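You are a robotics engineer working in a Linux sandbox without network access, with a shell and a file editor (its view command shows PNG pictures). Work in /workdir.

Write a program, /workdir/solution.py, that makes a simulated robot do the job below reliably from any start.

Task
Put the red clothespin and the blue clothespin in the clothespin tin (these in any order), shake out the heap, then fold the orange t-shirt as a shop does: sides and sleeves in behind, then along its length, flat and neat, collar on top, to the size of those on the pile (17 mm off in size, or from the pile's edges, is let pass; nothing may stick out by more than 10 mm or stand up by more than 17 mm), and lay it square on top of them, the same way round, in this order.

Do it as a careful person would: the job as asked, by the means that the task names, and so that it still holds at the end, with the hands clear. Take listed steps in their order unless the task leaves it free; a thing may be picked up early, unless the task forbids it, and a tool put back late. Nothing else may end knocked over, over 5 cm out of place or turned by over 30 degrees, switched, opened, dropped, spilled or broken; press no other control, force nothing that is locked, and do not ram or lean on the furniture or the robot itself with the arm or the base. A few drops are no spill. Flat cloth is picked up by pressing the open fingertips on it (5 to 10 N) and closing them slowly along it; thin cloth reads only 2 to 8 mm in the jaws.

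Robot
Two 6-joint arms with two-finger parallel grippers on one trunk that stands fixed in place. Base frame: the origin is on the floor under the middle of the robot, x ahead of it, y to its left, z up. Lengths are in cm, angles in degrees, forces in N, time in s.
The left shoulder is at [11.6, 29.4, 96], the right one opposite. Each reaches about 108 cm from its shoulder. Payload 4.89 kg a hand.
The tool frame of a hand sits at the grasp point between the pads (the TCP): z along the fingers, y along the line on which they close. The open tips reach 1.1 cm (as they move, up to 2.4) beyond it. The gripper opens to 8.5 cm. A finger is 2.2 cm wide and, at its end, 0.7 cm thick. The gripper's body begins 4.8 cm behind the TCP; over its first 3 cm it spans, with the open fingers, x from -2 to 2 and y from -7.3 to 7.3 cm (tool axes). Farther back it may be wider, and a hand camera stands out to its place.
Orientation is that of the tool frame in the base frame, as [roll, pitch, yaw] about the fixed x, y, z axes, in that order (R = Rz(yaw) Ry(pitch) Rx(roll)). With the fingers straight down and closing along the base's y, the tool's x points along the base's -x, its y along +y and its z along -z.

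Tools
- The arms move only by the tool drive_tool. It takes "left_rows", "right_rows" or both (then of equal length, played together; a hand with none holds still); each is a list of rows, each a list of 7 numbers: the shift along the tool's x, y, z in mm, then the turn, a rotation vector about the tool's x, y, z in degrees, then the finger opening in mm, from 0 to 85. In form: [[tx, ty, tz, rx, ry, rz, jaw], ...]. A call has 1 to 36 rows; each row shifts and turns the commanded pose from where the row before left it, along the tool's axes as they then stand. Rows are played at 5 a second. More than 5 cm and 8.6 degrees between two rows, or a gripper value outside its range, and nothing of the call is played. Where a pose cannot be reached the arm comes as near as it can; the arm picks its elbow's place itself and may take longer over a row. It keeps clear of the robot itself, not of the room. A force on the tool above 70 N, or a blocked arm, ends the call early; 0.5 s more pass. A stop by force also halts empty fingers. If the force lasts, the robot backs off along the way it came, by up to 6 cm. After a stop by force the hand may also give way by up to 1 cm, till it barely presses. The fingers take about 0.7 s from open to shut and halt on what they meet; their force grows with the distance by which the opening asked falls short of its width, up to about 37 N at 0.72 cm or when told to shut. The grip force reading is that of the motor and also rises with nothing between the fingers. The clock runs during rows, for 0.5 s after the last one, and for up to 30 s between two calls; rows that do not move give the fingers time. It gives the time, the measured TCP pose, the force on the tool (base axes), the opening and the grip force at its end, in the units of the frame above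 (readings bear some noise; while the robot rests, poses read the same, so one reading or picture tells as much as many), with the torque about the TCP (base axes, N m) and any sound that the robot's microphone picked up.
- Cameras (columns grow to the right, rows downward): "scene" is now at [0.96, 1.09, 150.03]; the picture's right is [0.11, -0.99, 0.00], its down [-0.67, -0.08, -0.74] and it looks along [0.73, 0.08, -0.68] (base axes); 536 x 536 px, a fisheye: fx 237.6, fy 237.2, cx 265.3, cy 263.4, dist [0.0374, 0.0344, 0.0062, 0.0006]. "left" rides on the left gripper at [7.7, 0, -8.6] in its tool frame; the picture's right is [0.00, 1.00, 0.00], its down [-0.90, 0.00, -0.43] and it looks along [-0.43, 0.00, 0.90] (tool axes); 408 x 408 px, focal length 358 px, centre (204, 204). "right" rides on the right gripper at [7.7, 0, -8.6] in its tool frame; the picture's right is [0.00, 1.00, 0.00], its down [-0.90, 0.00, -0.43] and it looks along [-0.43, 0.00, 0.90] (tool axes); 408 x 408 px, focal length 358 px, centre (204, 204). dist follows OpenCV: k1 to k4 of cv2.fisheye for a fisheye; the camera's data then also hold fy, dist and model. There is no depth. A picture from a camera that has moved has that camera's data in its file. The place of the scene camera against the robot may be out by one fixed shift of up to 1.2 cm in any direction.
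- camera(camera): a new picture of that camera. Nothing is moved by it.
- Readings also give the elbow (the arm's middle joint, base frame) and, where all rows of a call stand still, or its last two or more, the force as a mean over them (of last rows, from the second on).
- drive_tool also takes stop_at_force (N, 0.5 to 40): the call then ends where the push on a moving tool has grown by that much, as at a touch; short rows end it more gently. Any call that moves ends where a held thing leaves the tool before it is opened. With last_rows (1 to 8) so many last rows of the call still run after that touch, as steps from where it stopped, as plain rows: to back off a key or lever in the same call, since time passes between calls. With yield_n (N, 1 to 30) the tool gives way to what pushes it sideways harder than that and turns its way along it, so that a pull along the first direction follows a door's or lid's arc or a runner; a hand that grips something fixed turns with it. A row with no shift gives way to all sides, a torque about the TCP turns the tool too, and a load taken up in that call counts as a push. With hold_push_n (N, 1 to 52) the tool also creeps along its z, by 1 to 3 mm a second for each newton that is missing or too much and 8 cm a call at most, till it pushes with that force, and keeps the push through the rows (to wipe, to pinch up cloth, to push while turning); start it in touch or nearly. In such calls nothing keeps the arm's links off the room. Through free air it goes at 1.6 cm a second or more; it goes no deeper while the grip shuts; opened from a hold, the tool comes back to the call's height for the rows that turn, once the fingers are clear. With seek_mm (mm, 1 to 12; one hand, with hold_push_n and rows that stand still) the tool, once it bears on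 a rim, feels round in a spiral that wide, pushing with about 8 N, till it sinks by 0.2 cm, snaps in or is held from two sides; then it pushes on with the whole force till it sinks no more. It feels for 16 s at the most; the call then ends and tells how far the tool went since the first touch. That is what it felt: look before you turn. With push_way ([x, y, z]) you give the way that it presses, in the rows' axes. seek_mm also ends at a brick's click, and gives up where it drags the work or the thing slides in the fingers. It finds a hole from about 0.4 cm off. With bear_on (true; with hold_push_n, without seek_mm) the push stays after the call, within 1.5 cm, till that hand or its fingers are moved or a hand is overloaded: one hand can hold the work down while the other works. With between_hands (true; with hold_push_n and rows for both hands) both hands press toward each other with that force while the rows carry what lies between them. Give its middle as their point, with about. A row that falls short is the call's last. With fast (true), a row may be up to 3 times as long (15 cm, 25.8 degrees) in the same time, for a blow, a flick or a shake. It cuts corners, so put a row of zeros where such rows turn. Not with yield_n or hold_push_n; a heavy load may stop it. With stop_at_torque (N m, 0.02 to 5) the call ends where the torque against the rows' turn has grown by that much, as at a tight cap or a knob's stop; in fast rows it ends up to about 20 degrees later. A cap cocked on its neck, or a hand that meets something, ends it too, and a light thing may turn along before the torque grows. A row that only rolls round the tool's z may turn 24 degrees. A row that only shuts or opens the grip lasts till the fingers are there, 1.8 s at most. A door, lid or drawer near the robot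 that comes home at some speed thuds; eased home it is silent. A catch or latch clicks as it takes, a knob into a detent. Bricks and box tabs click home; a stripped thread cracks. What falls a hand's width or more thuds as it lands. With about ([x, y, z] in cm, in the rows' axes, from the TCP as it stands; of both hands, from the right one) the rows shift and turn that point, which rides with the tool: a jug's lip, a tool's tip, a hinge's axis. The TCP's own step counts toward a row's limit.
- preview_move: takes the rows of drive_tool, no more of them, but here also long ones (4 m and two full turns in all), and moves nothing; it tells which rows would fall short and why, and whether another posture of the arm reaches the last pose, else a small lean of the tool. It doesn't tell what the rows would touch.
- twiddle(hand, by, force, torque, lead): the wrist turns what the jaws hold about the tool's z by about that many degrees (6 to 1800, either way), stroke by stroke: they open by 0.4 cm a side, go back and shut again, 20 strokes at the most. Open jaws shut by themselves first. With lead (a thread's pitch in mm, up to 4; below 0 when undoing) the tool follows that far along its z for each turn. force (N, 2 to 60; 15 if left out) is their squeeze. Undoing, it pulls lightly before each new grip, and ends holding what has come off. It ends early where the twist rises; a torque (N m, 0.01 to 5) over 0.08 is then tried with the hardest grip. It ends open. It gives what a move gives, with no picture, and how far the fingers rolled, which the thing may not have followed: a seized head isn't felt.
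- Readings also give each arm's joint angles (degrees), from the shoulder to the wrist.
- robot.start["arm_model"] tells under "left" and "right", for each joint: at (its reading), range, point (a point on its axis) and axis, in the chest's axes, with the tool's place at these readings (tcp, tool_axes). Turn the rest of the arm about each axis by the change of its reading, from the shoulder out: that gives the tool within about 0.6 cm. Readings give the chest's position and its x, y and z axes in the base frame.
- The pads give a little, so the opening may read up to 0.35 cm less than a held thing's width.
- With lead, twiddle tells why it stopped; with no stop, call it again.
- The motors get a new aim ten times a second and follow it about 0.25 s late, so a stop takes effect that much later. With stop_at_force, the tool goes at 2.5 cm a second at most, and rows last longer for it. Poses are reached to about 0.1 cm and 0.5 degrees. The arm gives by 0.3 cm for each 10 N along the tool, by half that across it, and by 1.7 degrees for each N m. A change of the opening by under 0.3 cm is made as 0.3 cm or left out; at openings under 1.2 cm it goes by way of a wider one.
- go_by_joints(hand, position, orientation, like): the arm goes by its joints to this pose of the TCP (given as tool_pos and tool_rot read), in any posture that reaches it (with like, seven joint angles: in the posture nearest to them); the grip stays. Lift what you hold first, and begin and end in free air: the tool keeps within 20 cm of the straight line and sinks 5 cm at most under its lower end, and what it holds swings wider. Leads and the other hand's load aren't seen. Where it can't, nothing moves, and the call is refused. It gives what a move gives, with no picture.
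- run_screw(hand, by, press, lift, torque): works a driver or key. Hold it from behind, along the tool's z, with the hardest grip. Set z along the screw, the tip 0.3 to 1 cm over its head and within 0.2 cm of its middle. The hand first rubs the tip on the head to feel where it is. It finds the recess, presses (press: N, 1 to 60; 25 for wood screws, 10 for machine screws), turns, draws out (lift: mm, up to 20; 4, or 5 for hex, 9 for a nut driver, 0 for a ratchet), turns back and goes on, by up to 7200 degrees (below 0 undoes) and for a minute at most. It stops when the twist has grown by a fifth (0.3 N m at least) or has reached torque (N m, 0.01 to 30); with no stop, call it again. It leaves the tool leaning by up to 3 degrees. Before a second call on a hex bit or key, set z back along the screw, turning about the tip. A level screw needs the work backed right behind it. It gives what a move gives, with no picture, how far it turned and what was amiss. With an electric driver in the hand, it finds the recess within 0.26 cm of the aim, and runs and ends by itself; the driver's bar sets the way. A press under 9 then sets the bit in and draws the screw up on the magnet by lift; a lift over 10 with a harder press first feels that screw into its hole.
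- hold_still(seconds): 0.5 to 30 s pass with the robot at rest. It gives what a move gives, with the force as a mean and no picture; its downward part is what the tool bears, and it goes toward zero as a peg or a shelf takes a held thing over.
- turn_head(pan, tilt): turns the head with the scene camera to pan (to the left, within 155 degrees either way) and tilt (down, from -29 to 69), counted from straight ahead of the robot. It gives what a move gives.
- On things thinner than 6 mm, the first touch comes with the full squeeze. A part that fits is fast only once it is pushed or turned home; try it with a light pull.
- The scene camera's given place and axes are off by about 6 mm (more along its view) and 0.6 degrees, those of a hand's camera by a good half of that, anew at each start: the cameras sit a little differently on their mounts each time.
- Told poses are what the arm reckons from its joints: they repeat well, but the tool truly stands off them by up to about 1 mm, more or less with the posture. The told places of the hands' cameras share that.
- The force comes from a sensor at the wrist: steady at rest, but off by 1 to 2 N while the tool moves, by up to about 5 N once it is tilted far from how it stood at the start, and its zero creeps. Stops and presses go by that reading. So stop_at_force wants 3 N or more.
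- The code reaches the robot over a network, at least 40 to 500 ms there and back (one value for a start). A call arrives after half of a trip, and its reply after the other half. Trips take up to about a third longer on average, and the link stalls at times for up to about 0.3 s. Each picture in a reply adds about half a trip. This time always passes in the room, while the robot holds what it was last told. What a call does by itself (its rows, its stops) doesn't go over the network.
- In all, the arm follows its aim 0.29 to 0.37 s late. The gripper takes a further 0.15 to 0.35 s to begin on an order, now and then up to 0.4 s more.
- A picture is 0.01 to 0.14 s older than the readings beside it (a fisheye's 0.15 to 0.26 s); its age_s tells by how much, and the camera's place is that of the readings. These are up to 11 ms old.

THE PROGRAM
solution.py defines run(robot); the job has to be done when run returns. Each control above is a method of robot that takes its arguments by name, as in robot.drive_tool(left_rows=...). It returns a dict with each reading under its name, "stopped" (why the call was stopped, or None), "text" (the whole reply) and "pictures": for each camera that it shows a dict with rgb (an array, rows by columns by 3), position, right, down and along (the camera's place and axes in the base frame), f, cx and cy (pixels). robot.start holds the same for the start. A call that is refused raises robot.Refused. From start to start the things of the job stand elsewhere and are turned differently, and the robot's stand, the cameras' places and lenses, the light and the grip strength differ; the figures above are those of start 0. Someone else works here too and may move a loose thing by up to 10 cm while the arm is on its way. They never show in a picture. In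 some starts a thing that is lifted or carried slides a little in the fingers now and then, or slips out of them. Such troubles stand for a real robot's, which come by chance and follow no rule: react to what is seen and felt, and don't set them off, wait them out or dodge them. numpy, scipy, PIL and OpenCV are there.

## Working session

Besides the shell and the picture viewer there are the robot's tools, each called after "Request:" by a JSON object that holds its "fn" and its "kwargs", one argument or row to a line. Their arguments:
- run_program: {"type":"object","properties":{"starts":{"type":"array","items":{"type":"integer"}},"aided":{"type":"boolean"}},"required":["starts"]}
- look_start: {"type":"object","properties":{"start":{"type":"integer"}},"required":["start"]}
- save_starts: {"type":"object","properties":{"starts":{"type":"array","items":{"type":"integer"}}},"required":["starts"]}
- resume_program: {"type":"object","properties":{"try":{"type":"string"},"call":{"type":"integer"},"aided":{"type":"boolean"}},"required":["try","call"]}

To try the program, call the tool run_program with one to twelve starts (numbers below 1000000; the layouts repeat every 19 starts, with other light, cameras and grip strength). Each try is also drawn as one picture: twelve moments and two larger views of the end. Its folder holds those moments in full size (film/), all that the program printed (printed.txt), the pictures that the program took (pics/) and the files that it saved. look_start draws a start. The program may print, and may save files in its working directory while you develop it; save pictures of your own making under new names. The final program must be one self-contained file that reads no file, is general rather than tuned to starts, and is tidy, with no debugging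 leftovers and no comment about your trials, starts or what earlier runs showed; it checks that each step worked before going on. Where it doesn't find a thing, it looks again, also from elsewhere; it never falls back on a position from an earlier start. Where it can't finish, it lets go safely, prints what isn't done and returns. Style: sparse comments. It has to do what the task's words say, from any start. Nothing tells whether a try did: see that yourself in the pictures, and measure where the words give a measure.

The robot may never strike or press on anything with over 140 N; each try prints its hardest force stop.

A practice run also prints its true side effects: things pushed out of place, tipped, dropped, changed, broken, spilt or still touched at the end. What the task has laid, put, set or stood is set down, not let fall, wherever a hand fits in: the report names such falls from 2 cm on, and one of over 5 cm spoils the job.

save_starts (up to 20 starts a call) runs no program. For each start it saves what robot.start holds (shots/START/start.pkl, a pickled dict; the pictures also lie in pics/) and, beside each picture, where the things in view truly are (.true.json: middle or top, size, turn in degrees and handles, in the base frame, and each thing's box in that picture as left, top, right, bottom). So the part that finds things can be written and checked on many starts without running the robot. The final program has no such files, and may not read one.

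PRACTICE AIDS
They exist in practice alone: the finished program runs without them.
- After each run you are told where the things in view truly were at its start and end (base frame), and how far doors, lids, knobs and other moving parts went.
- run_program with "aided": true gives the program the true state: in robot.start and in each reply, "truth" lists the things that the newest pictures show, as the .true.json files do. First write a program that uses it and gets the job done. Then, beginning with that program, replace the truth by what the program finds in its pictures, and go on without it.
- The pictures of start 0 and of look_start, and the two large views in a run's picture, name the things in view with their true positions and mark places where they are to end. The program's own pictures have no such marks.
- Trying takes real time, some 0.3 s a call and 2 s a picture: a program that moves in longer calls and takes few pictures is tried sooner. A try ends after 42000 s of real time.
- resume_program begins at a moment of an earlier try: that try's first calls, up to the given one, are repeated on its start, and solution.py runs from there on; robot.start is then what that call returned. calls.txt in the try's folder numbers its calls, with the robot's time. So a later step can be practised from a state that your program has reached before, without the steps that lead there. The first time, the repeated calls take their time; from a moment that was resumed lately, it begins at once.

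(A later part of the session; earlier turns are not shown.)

```bash
cd /workdir/dev; cat src/40_unfold.py
```

```text
FLAT = np.array([74.0, -10.5, 90.0])
DRAG = 10.0
TOP_EDGE = unit(SHOULDER - CUFF)
OPENING = 26.0


def on_side(point, side):
    return np.asarray(point) * [1, side]


def inset(sight, xy, depth):
    """The place nearest to xy that lies so deep inside the cloth's edge."""
    inner = sight.grid.xy[np.abs(sight.depth - min(depth, sight.depth.max())) < 0.15]
    inner = inner[inner[:, 0] > TABLE[0] + 1.8]
    if not len(inner):
        raise Trouble("the t-shirt is not on the table")
    return inner[np.argmin(np.linalg.norm(inner - xy, axis=1))]


def into_cloth(sight, xy):
    return unit(sight.points[np.linalg.norm(sight.points - xy, axis=1) < 5].mean(0) - xy)


def tip_grip(sight, tip, depth=1.3):
    """A pinch across a tip of the cloth."""
    inward = into_cloth(sight, tip)
    return inset(sight, tip + 1.5 * depth * inward, depth), heading(inward) + 90


def side_grips(sight, pose, side):
    """Pinches on one side of the shirt: the left hand's at the sleeve's end, the right hand's at the hem."""
    edge = on_side(local(sight.edge, pose), side)
    grips = {}
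    for hand, corner, along, outward in (("left", CUFF, TOP_EDGE, (0.1, 1)), ("right", HEM, np.array([1.0, 0]), (-0.8, 0.6))):
        found = edge[np.argmin(np.linalg.norm(edge - corner - 5 * np.array(outward), axis=1))]
        xy = inset(sight, placed(on_side(found + 2 * along, side), pose), 1.4)
        grips[hand] = (xy, pose[2] + heading(on_side(along, side)) + 90)
    return grips


def take(hands, sight, poses):
    deeper = {h: 1.5 * into_cloth(sight, (tip - heel(rot))[:2]) for h, (tip, rot) in poses.items()}
    hands.pinch(poses, OPENING, deeper, lifts=(1.5, 4.5))


def lay_in_line(hands, hand):
    """Lets the shirt hang from one hand and lays it along the table's edge, lowest point first."""
    yaw = yaw_of(hands.pose(hand)[1])
    start, end, height = ((72, -8), (68, 47), 54) if hand == "left" else ((70, 28), (66, -12), 42)
    top = hands.leaning(hand, above(start, height), yaw)
    idle = OTHER[hand]
    if not hands.clear({hand: [top]}, margin=8):
        hands.move({idle: [(hands.tip(idle) + 4 * UP,), hands.rest(idle)]})
    hands.carry({hand: [top]})
    hands.shake({hand: top[0]})
    hands.carry({hand: [hands.leaning(hand, above(end, 2), yaw)]})
    hands.let_go([hand])


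def take_crossed(hands, sight, wishes, twist):
    """Pinches the nearer point and carries it round the other one, until the other hand gets at that."""
    near, far = sorted(HANDS, key=lambda h: wishes[h][0][0])
    pivot = wishes[far][0]
    radius = min(np.linalg.norm(wishes[near][0] - pivot), 28)
    first = hands.plan_pinch({near: wishes[near]})
    if first is None:
        raise Trouble("the t-shirt is out of reach")
    resting = hands.rest(far)
    for _, pose, _ in itertools.islice(hands.pinch_poses(far, *wishes[far]), 0, 40, 4):
        for angle in range(20, 91, 10):
            aside = hands.leaning(near, above(pivot + radius * way(180 - SIDE[near] * angle), 6), yaw_of(first[near][1]) + twist / 2)
            route = {far: [(), hands.lifted(far, *pose), pose], near: [aside]}
            if aside[0][0] > TABLE[0] - 4 and hands.clear(route, {far: resting, **first}, 4):
                take(hands, sight, first)
                hands.carry({near: [aside]})
                take(hands, sight, {far: pose})
                return {far: pose, **first}
    raise Trouble("the t-shirt is out of reach")


def take_two(hands, sight, grips):
    """Pinches with both hands; gives their yaws once the line between them runs across the robot."""
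    twist = wrap(90 - heading(grips["left"][0] - grips["right"][0]))
    wishes = {h: (*grips[h], -60 * SIDE[h] - twist) for h in HANDS}
    poses = hands.plan_pinch(wishes) if abs(twist) < 105 else None
    if poses:
        take(hands, sight, poses)
    else:
        print("CROSSED", round(twist))  #dbg
        poses = take_crossed(hands, sight, wishes, twist)
    return {h: yaw_of(poses[h][1]) + twist for h in HANDS}


def hang_from_two(hands, yaws, x, height, tilt=0.0):
    """Lifts the shirt by both hands, pulls it straight and shakes it; gives the distance of the hands."""
    line = hands.tip("left") - hands.tip("right")
    span, middle = np.linalg.norm(line), (hands.tip("left") + hands.tip("right"))[:2] / 2
    start = {h: yaw_of(hands.pose(h)[1]) for h in HANDS}

    def at(hand, share, apart):
        level, rise = way(share * tilt)
        arm = SIDE[hand] * apart / 2 * np.r_[level * way(heading(line) + share * wrap(90 - heading(line))), rise]
        return above(middle + share * ((x, 7) - middle), 5 + share * (height - 5)) + arm

    routes = {h: [hands.leaning(h, at(h, u, span), start[h] + u * (yaws[h] - start[h])) for u in (0.33, 0.67)] for h in HANDS}
    for h in HANDS:
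        routes[h].append((at(h, 1, span), hands.leaning(h, at(h, 1, span) + [2, 0, 2], yaws[h])[1]))
    hands.carry(routes)
    span = hands.pull_taut()
    print("SPAN", span)  #dbg
    hands.shake({h: at(h, 1, span) for h in HANDS})
    return span


def spread(hands, sight, grips):
    """Shakes the shirt out between both hands and lays it toward the robot."""
    yaws = take_two(hands, sight, grips)
    span = hang_from_two(hands, yaws, 96, 36)
    hands.carry({h: [hands.leaning(h, above((63, 10 + SIDE[h] * span / 2), 1.5), yaws[h])] for h in HANDS})
    hands.let_go(HANDS)


def lay_sideways(hands, sight, grips):
    """Shakes the shirt out by one side and draws it over the table's edge, collar to the left.

    If it comes to lie face up, it is drawn on until its other side can be taken.
    """
    yaws = take_two(hands, sight, grips)
    tilt = V.get("tilt", 4)
    span = hang_from_two(hands, yaws, 68, 48, tilt)

    def at(x, height, slant, apart=span, hanging=False):
        length, lead = apart * way(slant)
        right = above((x, FLAT[1] + 2), height)
        places = {"left": right + ((0, length, lead) if hanging else (lead, length, 0)), "right": right}
        return {h: hands.leaning(h, places[h], yaws[h] - slant) for h in HANDS}

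    x, slant, eased = FLAT[0] + 15.3, V.get("slant", 14), max(span - 1.5, min(span, 30))
    steps = [at(50, 42, tilt, hanging=True), at(50, 4, tilt, hanging=True), at(60, 3, tilt), at(x - 4, 3, tilt), at(x, 1, slant, eased)]
    hands.carry({h: [step[h] for step in steps] for h in HANDS}, step=4.8)
    turned_up = face_up(Sight([hands.look("scene")]), FLAT)
    if turned_up:
        hands.carry({h: [place] for h, place in at(x + DRAG, 1.5, slant + 3, eased).items()})
    hands.let_go(HANDS, smooth=not turned_up)


def matched(sight, pose, start, end, side):
    """The share of a stretch of the pattern's outline that the cloth's edge follows."""
    distance = sight.misfit(pose)[0]
    points = on_side(SEAM, side)
    between = np.linalg.norm(points - start, axis=1) + np.linalg.norm(points - end, axis=1) < np.linalg.norm(end - start) + 0.3
    return np.mean(distance[between] < 1.3)


def face_up(sight, pose):
    """Whether the print shows on the chest."""
    return np.sum(np.linalg.norm(sight.ink - placed((26, 0), pose), axis=1) < 9) * sight.grid.cell ** 2 > 3


def open_sides(sight, fits):
    """Sides of the shirt that can be told by a flat sleeve or by the hem, as (pose, side), best first.

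    The side by which it will come to lie face down counts more.
    """
    sides = []
    for score, pose in fits[:6]:
        beyond = sight.beyond(pose)
        hem = min(matched(sight, pose, on_side(HEM, -1), HEM, 1), max(matched(sight, pose, HEM, HEM + (12, 0), side) for side in (1, -1)))
        for side in (1, -1):
            cuff, top = matched(sight, pose, CUFF_LOW, CUFF, side), matched(sight, pose, CUFF, COLLAR_BASE, side)
            corner, pit, sleeve = sight.grid.read(sight.depth, placed(on_side([HEM, ARMPIT + (-4.5, 1.5), CUFF], side), pose))
            by_sleeve = min(cuff, top) > 0.35 and score + 20 * (cuff + top) > 64 and corner > -10 and pit < -0.6 and beyond < 60
            by_hem = hem > 0.78 and score > max(28, fits[0][0] - 4) and beyond < 110 and sleeve > -10
            by_body = score > max(48, fits[0][0] - 1) and sight.area > 0.72 * PATTERN_AREA
            print("   side", round(score), pose.round(), side, "cuff %.2f top %.2f hem %.2f corner %.1f pit %.1f sleeve %.1f beyond %.0f" % (cuff, top, hem, corner, pit, sleeve, beyond), by_sleeve, by_hem, by_body) if cuff + top > 0.8 or hem > 0.7 or score == fits[0][0] else 0  #dbg
            if by_sleeve or by_hem or by_body:
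                turns_down = (side > 0) == face_up(sight, pose) and min(corner, sleeve) > -4
                sides.append((score + 20 * (cuff + top + by_sleeve) + (corner + sleeve) / 2 + turns_down * (70 if by_body else 10), pose, side))
    return [(pose, side) for _, pose, side in sorted(sides, key=lambda entry: -entry[0])]


def lies_ready(sight, pose, leeway):
    """Whether the shirt lies flat and face down with its collar to the left; the near sleeve may hang."""
    outline = placed(SEAM, pose)
    misses = np.abs(sight.grid.read(sight.depth, outline))
    at_neck = misses[(SEAM[:, 0] > SHOULDER[0]) & (np.abs(SEAM[:, 1]) < 11)].max()
    body = misses[(outline[:, 0] > TABLE[0] + 1) & (SEAM[:, 0] < CUFF_LOW[0] - 2)]
    sleeve = sight.grid.read(sight.depth, placed((31, -20), pose))[0]
    placed_well = abs(wrap(pose[2] - FLAT[2])) < 14 and np.abs(placed((20, 0), pose) - placed((20, 0), FLAT)).max() < 5
    if placed_well: print("   ready?", pose.round(1), "neck %.1f body %.2f %.2f sleeve %.1f" % (at_neck, body.mean(), body.max(), sleeve), face_up(sight, pose))  #dbg
    return placed_well and not face_up(sight, pose) and sleeve > 0 and max(at_neck / 1.5, body.mean() / 0.8, body.max() / 3) < leeway


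def tips_of(sight):
    """The corners of the outline's hull."""
    return cv2.approxPolyDP(cv2.convexHull(sight.edge.astype(np.float32)), 1.5, True)[:, 0].astype(float)


def farthest(some, others):
    """The two points that lie farthest apart, the left one first."""
    return sorted(max(itertools.product(some, others), key=lambda pair: np.linalg.norm(pair[0] - pair[1])), key=lambda xy: -xy[1])


def put_down(hands):
    """Lays whatever the hands still hold on the table and opens them; gives the hands that held something."""
    holding = [h for h in HANDS if hands.holds(h)]
    if len(holding) == 1:
        hands.let_go([OTHER[holding[0]]])
        with contextlib.suppress(Trouble):
            lay_in_line(hands, holding[0])
    still = [h for h in HANDS if hands.holds(h)]
    if still:
        middle = np.mean([hands.tip(h) for h in still], 0)
        stops = [above((70, 8), 30), above((84, 8), 3)] if middle[2] > TABLE_Z + 8 or middle[0] < 75 else [above(middle, 2)]
        hands.move({h: [hands.leaning(h, hands.tip(h) - middle + stop, yaw_of(hands.pose(h)[1])) for stop in stops] for h in still})
    if min(hands.jaw.values()) < 4:
        hands.let_go(HANDS)
    return holding


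def next_move(hands, sight, fits, moves, held):
    """What to do with the shirt next, and by which grips.

    Hung from any point, its lowest point is a corner. Hung from two corners, it shows a whole side.
    """
    def in_reach(grips):
        return all(hands.plan_pinch({h: grip}) for h, grip in grips.items())

    if moves[-4:] != ["side"] * 4 and moves[-2:] != ["side", "failed"]:
        grips = next(filter(in_reach, (side_grips(sight, *side) for side in open_sides(sight, fits))), None)
        if grips:
            return "side", grips
    tips = tips_of(sight)
    fresh = [tip for tip in tips if all(np.linalg.norm(tip - xy) > 10 for xy in held)] or list(tips)
    ends = farthest(fresh, fresh)
    across = moves[-1:] != ["line"] and float(np.linalg.norm(ends[0] - ends[1])) > 29
    ends = ends if across else farthest(fresh, tips)
    grips = {h: tip_grip(sight, end) for h, end in zip(HANDS, ends)}
    worn = moves[-2 - across:] == ["spread"] * (2 + across) or moves[-2:] == ["spread", "failed"]
    if len(moves) > 1 and not worn and (across or np.linalg.norm(ends[0] - ends[1]) > 34) and in_reach(grips):
        return "spread", grips
    fresh.sort(key=lambda tip: -min(np.linalg.norm(tip - xy) for xy in held or [sight.middle]))
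    depth = 3.0 if sight.area < 0.23 * PATTERN_AREA else 1.3
    grips = next(filter(in_reach, ({h: tip_grip(sight, tip, depth)} for h in HANDS for tip in fresh)), None)
    if grips is None:
        raise Trouble("the t-shirt is out of reach")
    return "line", grips


def shake_out(hands):
    """Works the shirt open until it lies ready for folding; gives its sight and pose."""
    middle, held, moves = (80, 6), [], []
    for _ in range(V.get("rounds", 18)):
        sight = hands.survey(middle)
        if not sight.whole:
            sight = hands.survey(sight.middle)
        fits = sight.fits() if sight.area > 0.4 * PATTERN_AREA else []
        if moves[-1:] == ["side"]:
            fits = sorted(((score + 8 * (abs(wrap(pose[2] - FLAT[2])) < 25), pose) for score, pose in fits), key=lambda fit: -fit[0])
        if fits and lies_ready(sight, fits[0][1], 1 + V.get("leeway", 0.2) * max(moves.count("side") - 1, 0)):
            return sight, fits[0][1]
        if time.time() - T0 > V.get("wall", 1e9): break  #dbg
        move, grips = next_move(hands, sight, fits, moves, held)
        show(hands, sight, fits[0][1] if move == "side" else None, grips.values(), move)  #dbg
        if V.get("shuts"): V.update(V["shuts"].pop(0)); print("SHUT", {key: V.get(key) for key in ("shut", "how", "lifted")})  #dbg
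        moves.append(move)
        try:
            if move == "side":
                lay_sideways(hands, sight, grips)
            elif move == "spread":
                spread(hands, sight, grips)
            else:
                take(hands, sight, hands.plan_pinch(grips))
                lay_in_line(hands, *grips)
            held = [hands.tip(h)[:2] for h in grips]
        except Trouble as trouble:
            print("Taking hold anew:", trouble)
            laid = put_down(hands)
            moves.append("line" if len(laid) == 1 else "failed")
            held = [hands.tip(h)[:2] for h in laid] or [xy for xy, _ in grips.values()]
        middle = (70, 22) if moves[-1] == "line" else (78, 10)
    raise Trouble("the t-shirt did not come to lie open")
```

```bash
cd /workdir/dev; cat src/50_fold.py src/60_stack.py e6.py devmain.py
```

```text
STRIP_X = 84.0
SIZE_LIMIT = 1.7


def fold_route(hands, poses, shifts, crease, inward, level, bend, arch):
    """Routes that lay what the hands pinch over the crease and then go on out of it, or None.

    The fingers let go at the height `level`; `bend` is the length that the crease takes up.
    """
    wishes = {}
    for hand, (tip, rot) in poses.items():
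        start = (tip - heel(rot))[:2] + shifts[hand]
        reach = (crease - start) @ inward - bend / 2
        arc = [way(angle) for angle in (0, 45, 90, 135, 180)]
        shares = [(1 - cos) / 2 for cos, _ in arc]
        heights = [max(1 + share * (level - 1), min(0.8 * reach, arch) * sin) for share, (_, sin) in zip(shares, arc)]
        places = [above(start + heel(rot)[:2] / 2 + 2 * share * reach * inward, z) for share, z in zip(shares, heights)]
        places[0][2] = tip[2] + 1
        places += [places[-1] + np.r_[run * inward, rise] for run, rise in ((3, 0.3), (3.5, 5))]
        leans = [lean_of(rot) + share * (-V.get("fold_lean", 35) * inward - lean_of(rot)) for share in [*shares, 1, 1]]
        wishes[hand] = [(place, yaw_of(rot), lean) for place, lean in zip(places, leans)]
    return hands.plan_route(poses, wishes)


def plan_fold(hands, grips, route_from):
    """The best poses for the grips from which the hands can go through the fold."""
    for poses in itertools.islice(hands.pinch_plans(grips), 0, 90, 6):
        if route_from(poses):
            return poses
    raise Trouble("the fold is out of reach")


def fold_over(hands, routes, inward):
    if routes is None:
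        raise Trouble("the fold is out of reach")
    print("FOLD", {h: [(p.round(1).tolist(), lean_of(r).round().tolist(), round(yaw_of(r))) for p, r in routes[h]] for h in HANDS})  #dbg
    hands.carry({h: routes[h][:-2] for h in HANDS}, step=3)
    hands.look("left"); hands.look("right")  #dbg
    hands.move({h: [(hands.tip(h) + np.r_[run * inward, 0], None, 18) for run in (0.1, 0.2, 0.6)] + routes[h][-2:] for h in HANDS}, step=2.5)


def corner_near(sight, pose, corner, outward):
    """Where the cloth has the pattern's corner, in the pose's axes."""
    edge = local(sight.edge, pose)
    return edge[np.argmin(np.linalg.norm(edge - corner - 5 * unit(outward), axis=1))]


def draw_out(hands, pose, shifts, drag):
    """Draws the pinched shirt away from the robot, onto the table; gives its new pose, as the head sees it move."""
    before = Sight([hands.look("scene")]).refined(pose)
    poses = {h: hands.pose(h) for h in HANDS}
    wishes = {h: [(tip + np.r_[u * (shifts[h] + drag), 0.8], yaw_of(rot), lean_of(rot)) for u in (0.1, 1)] for h, (tip, rot) in poses.items()}
    routes = hands.plan_route(poses, wishes)
    if routes is None:
        raise Trouble("the fold is out of reach")
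    hands.carry(routes, step=3)
    expected = np.r_[drag, 0]
    lag = Sight([hands.look("scene")]).refined(before + expected) - before - expected
    print("DRAWN", (before - pose).round(1), lag.round(1))  #dbg
    return pose + expected + lag * np.all(np.abs(lag) < (4, 3, 7))


def fold_side(hands, sight, pose, side, crease, drag=0.0):
    """Folds one side in, with its sleeve, along the line through two points given in the pose's axes."""
    def line(pose):
        start, end = placed(crease, pose)
        return start, -side * square_to(unit(end - start))

    start, inward = line(pose)
    depth, grips, shifts = V.get("fold_inset", 1.4), {}, {}
    for hand, corner, outward, within in (("left", CUFF, (0.1, 1), (-0.5, -depth - 0.7)), ("right", HEM, (-1, 1), (1.5, -depth))):
        found = corner_near(sight, pose, on_side(corner, side), on_side(outward, side))
        due = placed(on_side(corner, side), pose)
        short = (due - placed(found, pose)) * (due[0] > TABLE[0] + 0.5)
        grips[hand] = (inset(sight, placed(found + on_side(within, side), pose), depth), heading(inward), -90 * SIDE[hand])
        shifts[hand] = short * np.clip(np.linalg.norm(short) - 0.8, 0, 1)
        print("   corner", hand, found.round(1))  #dbg
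    show(hands, sight, pose, grips.values(), "fold %d" % side)  #dbg
    shape = (2.0 + 0.2 * side, 0.8, 10)
    drawn = {h: shifts[h] - drag * inward for h in HANDS}
    poses = plan_fold(hands, grips, lambda poses: fold_route(hands, poses, drawn, start - drag * inward, inward, *shape))
    hands.pinch(poses, V.get("fold_opening", 23), {h: 0.5 * inward for h in HANDS}, still=inward)
    if drag > 1:
        pose = draw_out(hands, pose, shifts, -drag * inward)
        shifts = {h: 0 for h in HANDS}
    fold_over(hands, fold_route(hands, {h: hands.pose(h) for h in HANDS}, shifts, *line(pose), *shape), inward)
    return pose


def fold_sides(hands, sight, pose, width):
    """Folds both sides in; gives the heading of the strip that is left.

    The strip narrows toward the hem, so that its lower half will lie hidden behind the upper one.
    """
    marks, widths = np.array([0, 40.0]), width - np.array(V.get("narrow", (3.5, 0.5)))
    drag = max(STRIP_X - placed((30, 0), pose)[0], 0)
    pose = fold_side(hands, sight, pose, -1, np.c_[marks, -widths / 2], drag)
    sight = hands.survey((80, 10))
    print("HEAD SAID", pose.round(1))  #dbg
    pose = sight.refined(pose)
    edge = np.polyval(side_line(sight.edge, pose, -1, 4, 37), marks)
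    print("FAR EDGE off", (edge + widths / 2).round(1).tolist(), pose.round(1))  #dbg
    if np.any(np.abs(edge + widths / 2) > V.get("limit", (3.5, 2.2))):
        raise Trouble("the first side lies askew")
    fold_side(hands, sight, pose, 1, np.c_[marks, edge + widths])
    return pose[2] + heading((marks[1], edge[1] - edge[0]))


def fold_length(hands, angle, length, width):
    """Lays the hem over onto the shoulders; gives the packet's pose (middle of the fold, heading to the collar) and size."""
    sight = hands.survey((80, 10), 38, 0.5)
    strip, long, wide = squared(sight.edge, angle)
    print("STRIP", strip.round(1), long, wide, [np.round(side_line(sight.edge, strip, s, 4, 37), 3) for s in (1, -1)])  #dbg
    if abs(wide - width) > V.get("limit", SIZE_LIMIT + 0.5):
        raise Trouble("the sides are not folded to size")
    strip[:2] = placed((long - COLLAR[0], 0), strip)
    inward, opening, edge = way(strip[2]), V.get("hem_opening", 28), local(sight.edge, strip)
    grips, shifts = {}, {}
    for hand, side in zip(HANDS, (-1, 1)):
        across = side_line(sight.edge, strip, side, 2, 14)[1] - side * V.get("hem_within", 1.7)
        hem = np.median(edge[(np.abs(edge[:, 1] - across) < 1) & (edge[:, 0] < 20), 0])
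        grips[hand] = (placed((hem + opening / 20 - V.get("outside", 0.5), across), strip), strip[2], 90 * side - 90, 2.0)
        shifts[hand] = -max(hem - 0.6, 0) * inward
        print("   hem", hand, round(hem, 1), round(across, 1))  #dbg
    show(hands, sight, strip, grips.values(), "length")  #dbg

    def route_from(poses):
        return fold_route(hands, poses, shifts, placed((COLLAR[0] - length, 0), strip), inward, 3.0, 1.6, 15)

    V["peek"] = True  #dbg
    hands.pinch(plan_fold(hands, grips, route_from), opening, {h: 0.8 * inward for h in HANDS}, still=inward)
    V["peek"] = False  #dbg
    fold_over(hands, route_from({h: hands.pose(h) for h in HANDS}), inward)
    sight = hands.survey((80, 20), 34, 0.9)
    packet, long, wide = squared(sight.edge, strip[2])
    show(hands, sight, None, (), "packet %.1f x %.1f" % (long, wide))  #dbg
    if max(abs(long - length), abs(wide - width)) > V.get("limit", SIZE_LIMIT + 0.5):
        raise Trouble("the t-shirt is not folded to size")
    sides = [side_line(sight.edge, packet, side, 0.1 * long, 0.8 * long)[1] for side in (1, -1)]
    print("PACKET", packet.round(1), np.round(sides, 1))  #dbg
    return np.r_[placed((0, np.mean(sides)), packet), packet[2]], long, sides[0] - sides[1]


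BOARD = np.array([28.0, 24.0])
LAYING_Y = -17.0
TAKE_OPENING = 36.0
TAKE_LEAN = 22.0
BITE = 1.8


def look_down(hands, xy, aside=0.0):
    """A picture from the right hand's camera over a place on the pile."""
    tip = above(xy + (0, aside), 33) + [min(82 - xy[0], 1), 0, 0]
    tip, rot = next(hands.leans("right", tip, 0, np.array([-20.0, 0])))[1]
    hands.travel({"right": (tip, rot, 85)})
    return hands.look("right")


def see_pile(hands, middle=None):
    """The pose (middle, heading to the collar), length and width of the pile's top shirt, from right above it."""
    for _ in range(4):
        if middle is None:
            pose, length, _ = search(hands, find_pile, "pile", ["right"])
            middle = placed((length / 2, 0), pose)
        found, aimed, middle = find_pile(look_down(hands, middle)), middle, None
        if found is not None:
            pose, length, width = found
            middle = placed((length / 2, 0), pose)
            if np.linalg.norm(middle - aimed) < 3 and 14 < width < length < 30:
                print("PILE", middle.round(2), round(pose[2], 1), round(length, 1), round(width, 1), hands.truth.get("folded blue t-shirt"))  #dbg
                return np.r_[middle, pose[2]], length, width
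    raise Trouble("the pile is not where it seemed")


def push_board(hands, board, goal):
    """Slides the pile's board to a pose, with two fingertips at the edge that faces away from it."""
    shift = local(goal[:2], board)
    ahead = np.sign(shift) * (np.abs(shift) == np.abs(shift).max())
    contact = np.clip(-shift * abs(ahead @ BOARD) / 2 / (ahead @ shift), -7, 7) * (ahead == 0) - ahead * (BOARD / 2 + 1.1)
    start, end = placed(contact - 1.6 * ahead, board), placed(contact, goal)
    yaw = wrap(board[2] + heading(ahead))
    yaw = yaw if abs(yaw) < MAX_YAW - 15 else wrap(yaw + 180)
    lean = max((lean_of(hands.leaning("right", above(xy), yaw)[1]) @ way(yaw) for xy in (start, end)), key=abs)
    rots = [fingers_down(yaw + turned, lean) for turned in (0, np.clip(wrap(goal[2] - board[2]), -abs(ahead @ shift), abs(ahead @ shift)))]
    level = heel(rots[0])[2] - 0.35
    hands.travel({"right": (above(start, 10), rots[0], 60), "left": hands.rest("left")})
    hands.go("right", above(start, level), step=0.5, stop_at_force=6)
    if hands.tip("right")[2] < TABLE_Z + level + 0.45:
        hands.go("right", above(placed(contact, board), level), step=1)
        hands.go("right", above(end, level), rots[1], step=1.5)
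    back = hands.tip("right")[:2] - 2 * unit(end - start)
    hands.move({"right": [(above(back, 1),), (above(back, 12),)]})


def carried(hold, middle, facing, pitch, droop=0.0):
    """Poses of both hands, moved as one with the fold that they hold.

    The tips pitch toward where the packet's face looks. With droop the fold's ends sink, which keeps the sides shut.
    """
    poses = {}
    for hand, (tip, rot) in hold.items():
        lean = Rotation.from_rotvec([-SIDE[hand] * droop * V.get("roll", 12), -pitch, 0], degrees=True).as_matrix()
        poses[hand] = (middle + turn(UP, facing) @ turn([0, -1, 0], pitch) @ tip, turn(UP, facing) @ lean @ turn(UP, SIDE[hand] * droop * V.get("curl", 10)) @ rot)
    return poses


def laying_route(poses, packet, long, pile, pitch):
    """Waypoints from the hold on the packet's fold to over the pile, and on until it lies there."""
    fold = np.mean([local(tip[:2], packet)[0] for tip, _ in poses.values()])
    facing, start = packet[2] - 180, placed((long / 2, 0), packet)
    back = turn(UP, -facing)
    hold = {h: (back @ (tip - above(placed((fold, 0), packet), 0.8)), back @ rot) for h, (tip, rot) in poses.items()}
    end, over = placed((BITE - long / 2, 0), pile), placed((long / 2 - 2.5 + V.get("beyond", 3.0), 0), pile)
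    low, high = PILE_HEIGHT + 1.8, PILE_HEIGHT + long - BITE - 1.8
    steps = [carried(hold, above(placed((fold + 1, 0), packet), 4), facing, 0), carried(hold, above(start, long - 4), facing + 4, TAKE_LEAN, 1)]
    for share in (0.35, 0.7, 1):
        middle = above(start + share * (over - start), high + 3.5 - 1.5 * share)
        steps.append(carried(hold, middle, facing + share * (pile[2] - facing), TAKE_LEAN + np.sqrt(share) * pitch, 1))
    for ahead, up in ((1, 1), (0.7, 0.8), (0.3, 0.45), (0.05, 0.15), (0, 0)):
        middle = above(end + ahead * (over - end), low + up * (high - low))
        steps.append(carried(hold, middle, pile[2], TAKE_LEAN + pitch + (1 - up) * (60 - pitch), min(V.get("droop", 0.2) + 1.5 * up, 1)))
    return {h: [step[h] for step in steps] for h in HANDS}


def plan_take(hands, packet, long, wide, pile):
    """Poses from which the outer fingers slide along the table into the packet's fold, and a pitch to carry it at."""
    half = wide / 2 - V.get("within", 3.6)
    frame = turn(UP, packet[2] - 180) @ turn([0, 1, 0], TAKE_LEAN)
    for apart, left in itertools.product((30, 34, 38, 42, 46), range(9, -16, -3)):
        poses = {}
        for hand, splay in zip(HANDS, (left, apart - left)):
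            rot = frame @ fingers_down(-90 * SIDE[hand], splay)
            level = heel(rot)[2] / 2 + abs(rot[2, 1]) * (TAKE_OPENING / 20 + 0.7) - 0.1
            poses[hand] = (above(placed((TAKE_OPENING / 20 - 0.8, -SIDE[hand] * half), packet), level) + heel(rot) / 2, rot)
        if hands.clear({h: [(tip + (0.3, 0, -0.5),), (tip + 8 * UP,)] for h, (tip, _) in poses.items()}, poses, 2.8):
            for pitch in (V.get("pitch", 52), 60, 44):
                if hands.clear(laying_route(poses, packet, long, pile, pitch), poses, 2.3):
                    print("TAKE", apart, left, pitch, half)  #dbg
                    return poses, pitch
    raise Trouble("the folded t-shirt is out of reach")


def lay_on_pile(hands, packet, long, wide, pile):
    """Lets the packet hang from its fold, and draws it onto the pile collar first, so that it turns face up."""
    poses, pitch = plan_take(hands, packet, long, wide, pile)
    inward = way(packet[2])
    V["peek"] = True  #dbg
    hands.pinch(poses, TAKE_OPENING, {h: 0.3 * inward for h in HANDS}, still=inward, thickness=11)
    V["peek"] = False  #dbg
    routes = laying_route({h: hands.pose(h) for h in HANDS}, packet, long, pile, pitch)
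    print("LAY", {h: [(p.round(1).tolist(), lean_of(r).round().tolist(), round(yaw_of(r))) for p, r in routes[h]] for h in HANDS})  #dbg
    hands.carry({h: routes[h][:5] for h in HANDS}, step=4)
    hands.look("scene"); hands.look("left"); hands.look("right")  #dbg
    hands.carry({h: routes[h][5:] for h in HANDS}, step=2.5)
    hands.look("scene"); hands.look("left"); hands.look("right")  #dbg
    away = [(0, 0.1), (0, 0.3), (0, 0.5), (4.5, 0.8), (7, 5)]
    hands.move({h: [(hands.tip(h) + np.r_[-run * way(pile[2]), rise], None, 10 * hands.width(h) + 14) for run, rise in away] for h in HANDS}, step=2)


def see_stack(hands, middle):
    """The pose (middle, heading to the collar), length and width of the t-shirt on the pile."""
    sight = Sight([look_down(hands, middle[:2], aside) for aside in (4, -4)], PILE_HEIGHT + 1.0)
    laid, long, wide = squared(sight.edge, middle[2])
    show(hands, sight, None, (), "stack %.1f x %.1f" % (long, wide))  #dbg
    return np.r_[placed((long / 2, 0), laid), laid[2]], long, wide


def corners(pose, length, width):
    return placed([(u * length / 2, v * width / 2) for u in (-1, 1) for v in (1, -1)], pose)


def slide_pile(hands, pile, goal, leeway, find):
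    """Pushes the pile on its board until `find` sees it at the goal; gives its pose there."""
    for _ in range(5):
        if np.abs(pile - goal)[:2].max() < leeway:
            return pile
        push_board(hands, pile, goal)
        pile = find(goal)
    raise Trouble("the pile's board does not slide into place")


def draw_near(hands, pile):
    """Slides the pile to where both hands reach over it; gives its pose there."""
    angle = min(pile[2], 14)
    goal = np.array([np.clip(pile[0] - (LAYING_Y - pile[1]) * np.tan(np.radians(pile[2] + angle) / 2), 76, 82.5), LAYING_Y, angle])
    return slide_pile(hands, pile, goal, 2.5, lambda near: see_pile(hands, near[:2])[0])


SHUTS = [dict(shut=(1, 1, 1), lifted=0), dict(shut=(9, 4, 4), lifted=0), dict(how=dict(fast=True)), dict(shut=(2, 2, 2)), dict(shut=(0.3, 0.3, 0.3)), dict(shut=(7, 3.5, 3.5, 0, 0))]
VARIANTS = [
    dict(), dict(outside=0.1, fold_inset=0.8), dict(within=3.0, tilt=8),
    dict(outside=-0.5, curl=0, roll=6), dict(fold_inset=0.8, droop=0.7), dict(hem_opening=34, fold_lean=50),
    dict(within=4.2, tilt=8), dict(outside=0.1, narrow=(2, 0.5)), dict(fold_inset=0.8, beyond=1.0),
    dict(hem_within=2.6), dict(fold_lean=50, curl=0, roll=6), dict(hem_opening=34, droop=0.7)]


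def report(h, pile, length, width, tag):
    laid, long, wide = see_stack(h, pile)
    print("MISSES", tag, round(long, 1), round(wide, 1), local(laid[:2], pile).round(1), round(laid[2] - pile[2], 1), (local(corners(laid, long, wide), pile) - corners(np.zeros(3), length, width)).round(1).tolist())
    return round(long, 1), round(wide, 1), local(laid[:2], pile).round(1).tolist(), round(laid[2] - pile[2], 1)


def side_push(h, pile, width):
    for u in (-5.5, 5.0):
        def at(v, z):
            return {k: above(placed((u, SIDE[k] * v), pile), z) for k in HANDS}
        inner = at(width / 2 + 0.3, PILE_HEIGHT + 0.25)
        poses = h.plan_pinch({k: (inner[k][:2], pile[2], -90 * SIDE[k], 3.0) for k in HANDS})
        if poses is None:
            print("no push", u); continue
        up = {k: heel(poses[k][1]) * (0, 0, 1) for k in HANDS}
        h.travel({k: (at(width / 2 + 4.5, 12)[k], poses[k][1], 50) for k in HANDS})
        h.move({k: [(at(width / 2 + 4.5, PILE_HEIGHT + 0.25)[k] + up[k],)] for k in HANDS}, step=2.5)
        h.move({k: [(inner[k] + up[k],), (), (at(width / 2 + 4.5, PILE_HEIGHT + 0.6)[k] + up[k],), (at(width / 2 + 5, 11)[k],)] for k in HANDS}, step=1.8)


def pat(h, pile):
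    for u, v in ((2, 0), (-5, 0)):
        tip, rot = h.plan_pinch({"right": (placed((u, v), pile), pile[2] + 90)})["right"]
        h.travel({"right": (tip + 12 * UP, rot, 45), "left": h.rest("left")})
        h.move({"right": [(tip + (PILE_HEIGHT + z) * UP,) for z in (4, 2, 1.2, 0.9)]})
        h.move({"right": [(tip + 12 * UP,)]})


def experiment(robot, k):
    V.update(dict(limit=4.0, leeway=0.3, wall=6600, rounds=12, shuts=[SHUTS[k % 6], SHUTS[(k + 1 + k // 6) % 6]])); V.update(VARIANTS[k % 12]); print(V)
    h = Hands(robot)
    if getattr(robot, "skip_pins", False) is not True:
        calibrate(h)
        try:
            stow_pins(h)
        except Trouble as t:
            print("PINS FAILED", t)
    else:
        V.pop("shuts")
    home, length, width = see_pile(h)
    sight, pose = shake_out(h)
    angle = fold_sides(h, sight, pose, width)
    packet = fold_length(h, angle, length + 0.3, width)
    pile = draw_near(h, see_pile(h, home[:2])[0])
    lay_on_pile(h, *packet, pile)
    result = [report(h, pile, length, width, "laid")]
    if time.time() - T0 < 8000:
        side_push(h, pile, width)
        result.append(report(h, pile, length, width, "pushed"))
    if time.time() - T0 < 8200:
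        pat(h, pile)
        report(h, pile, length, width, "patted")
    return result

import sys, traceback
STARTS=[[51.56, 47.58, 108.7], [48.02, 35.55, 104.77], [46.96, 37.92, 108.81], [49.77, 42.37, 105.94], [44.55, 42.95, 105.82], [50.48, 53.3, 101.81], [60.03, 42.79, 105.07], [62.37, 47.93, 101.67], [62.48, 46.49, 103.58], [46.52, 39.58, 101.62], [54.48, 51.62, 110.63], [52.68, 53.24, 102.97], [57.72, 45.57, 107.72], [50.66, 42.48, 109.15], [60.19, 44.39, 104.46], [60.28, 47.09, 107.26], [51.66, 47.24, 103.86], [49.25, 50.39, 108.47], [44.63, 44.69, 105.59]]
def run(robot):
    real=sys.stdout; sys.stdout=open('log.txt','w',buffering=1)
    k=int(np.argmin(np.linalg.norm(np.array(STARTS)-robot.start['left_tool_pos'],axis=1)))
    try:
        experiment(robot,k)
    except BaseException as e:
        traceback.print_exc(file=sys.stdout); print('EXC',repr(e)[:150],file=real)
    finally:
        sys.stdout.flush(); sys.stdout=real
```

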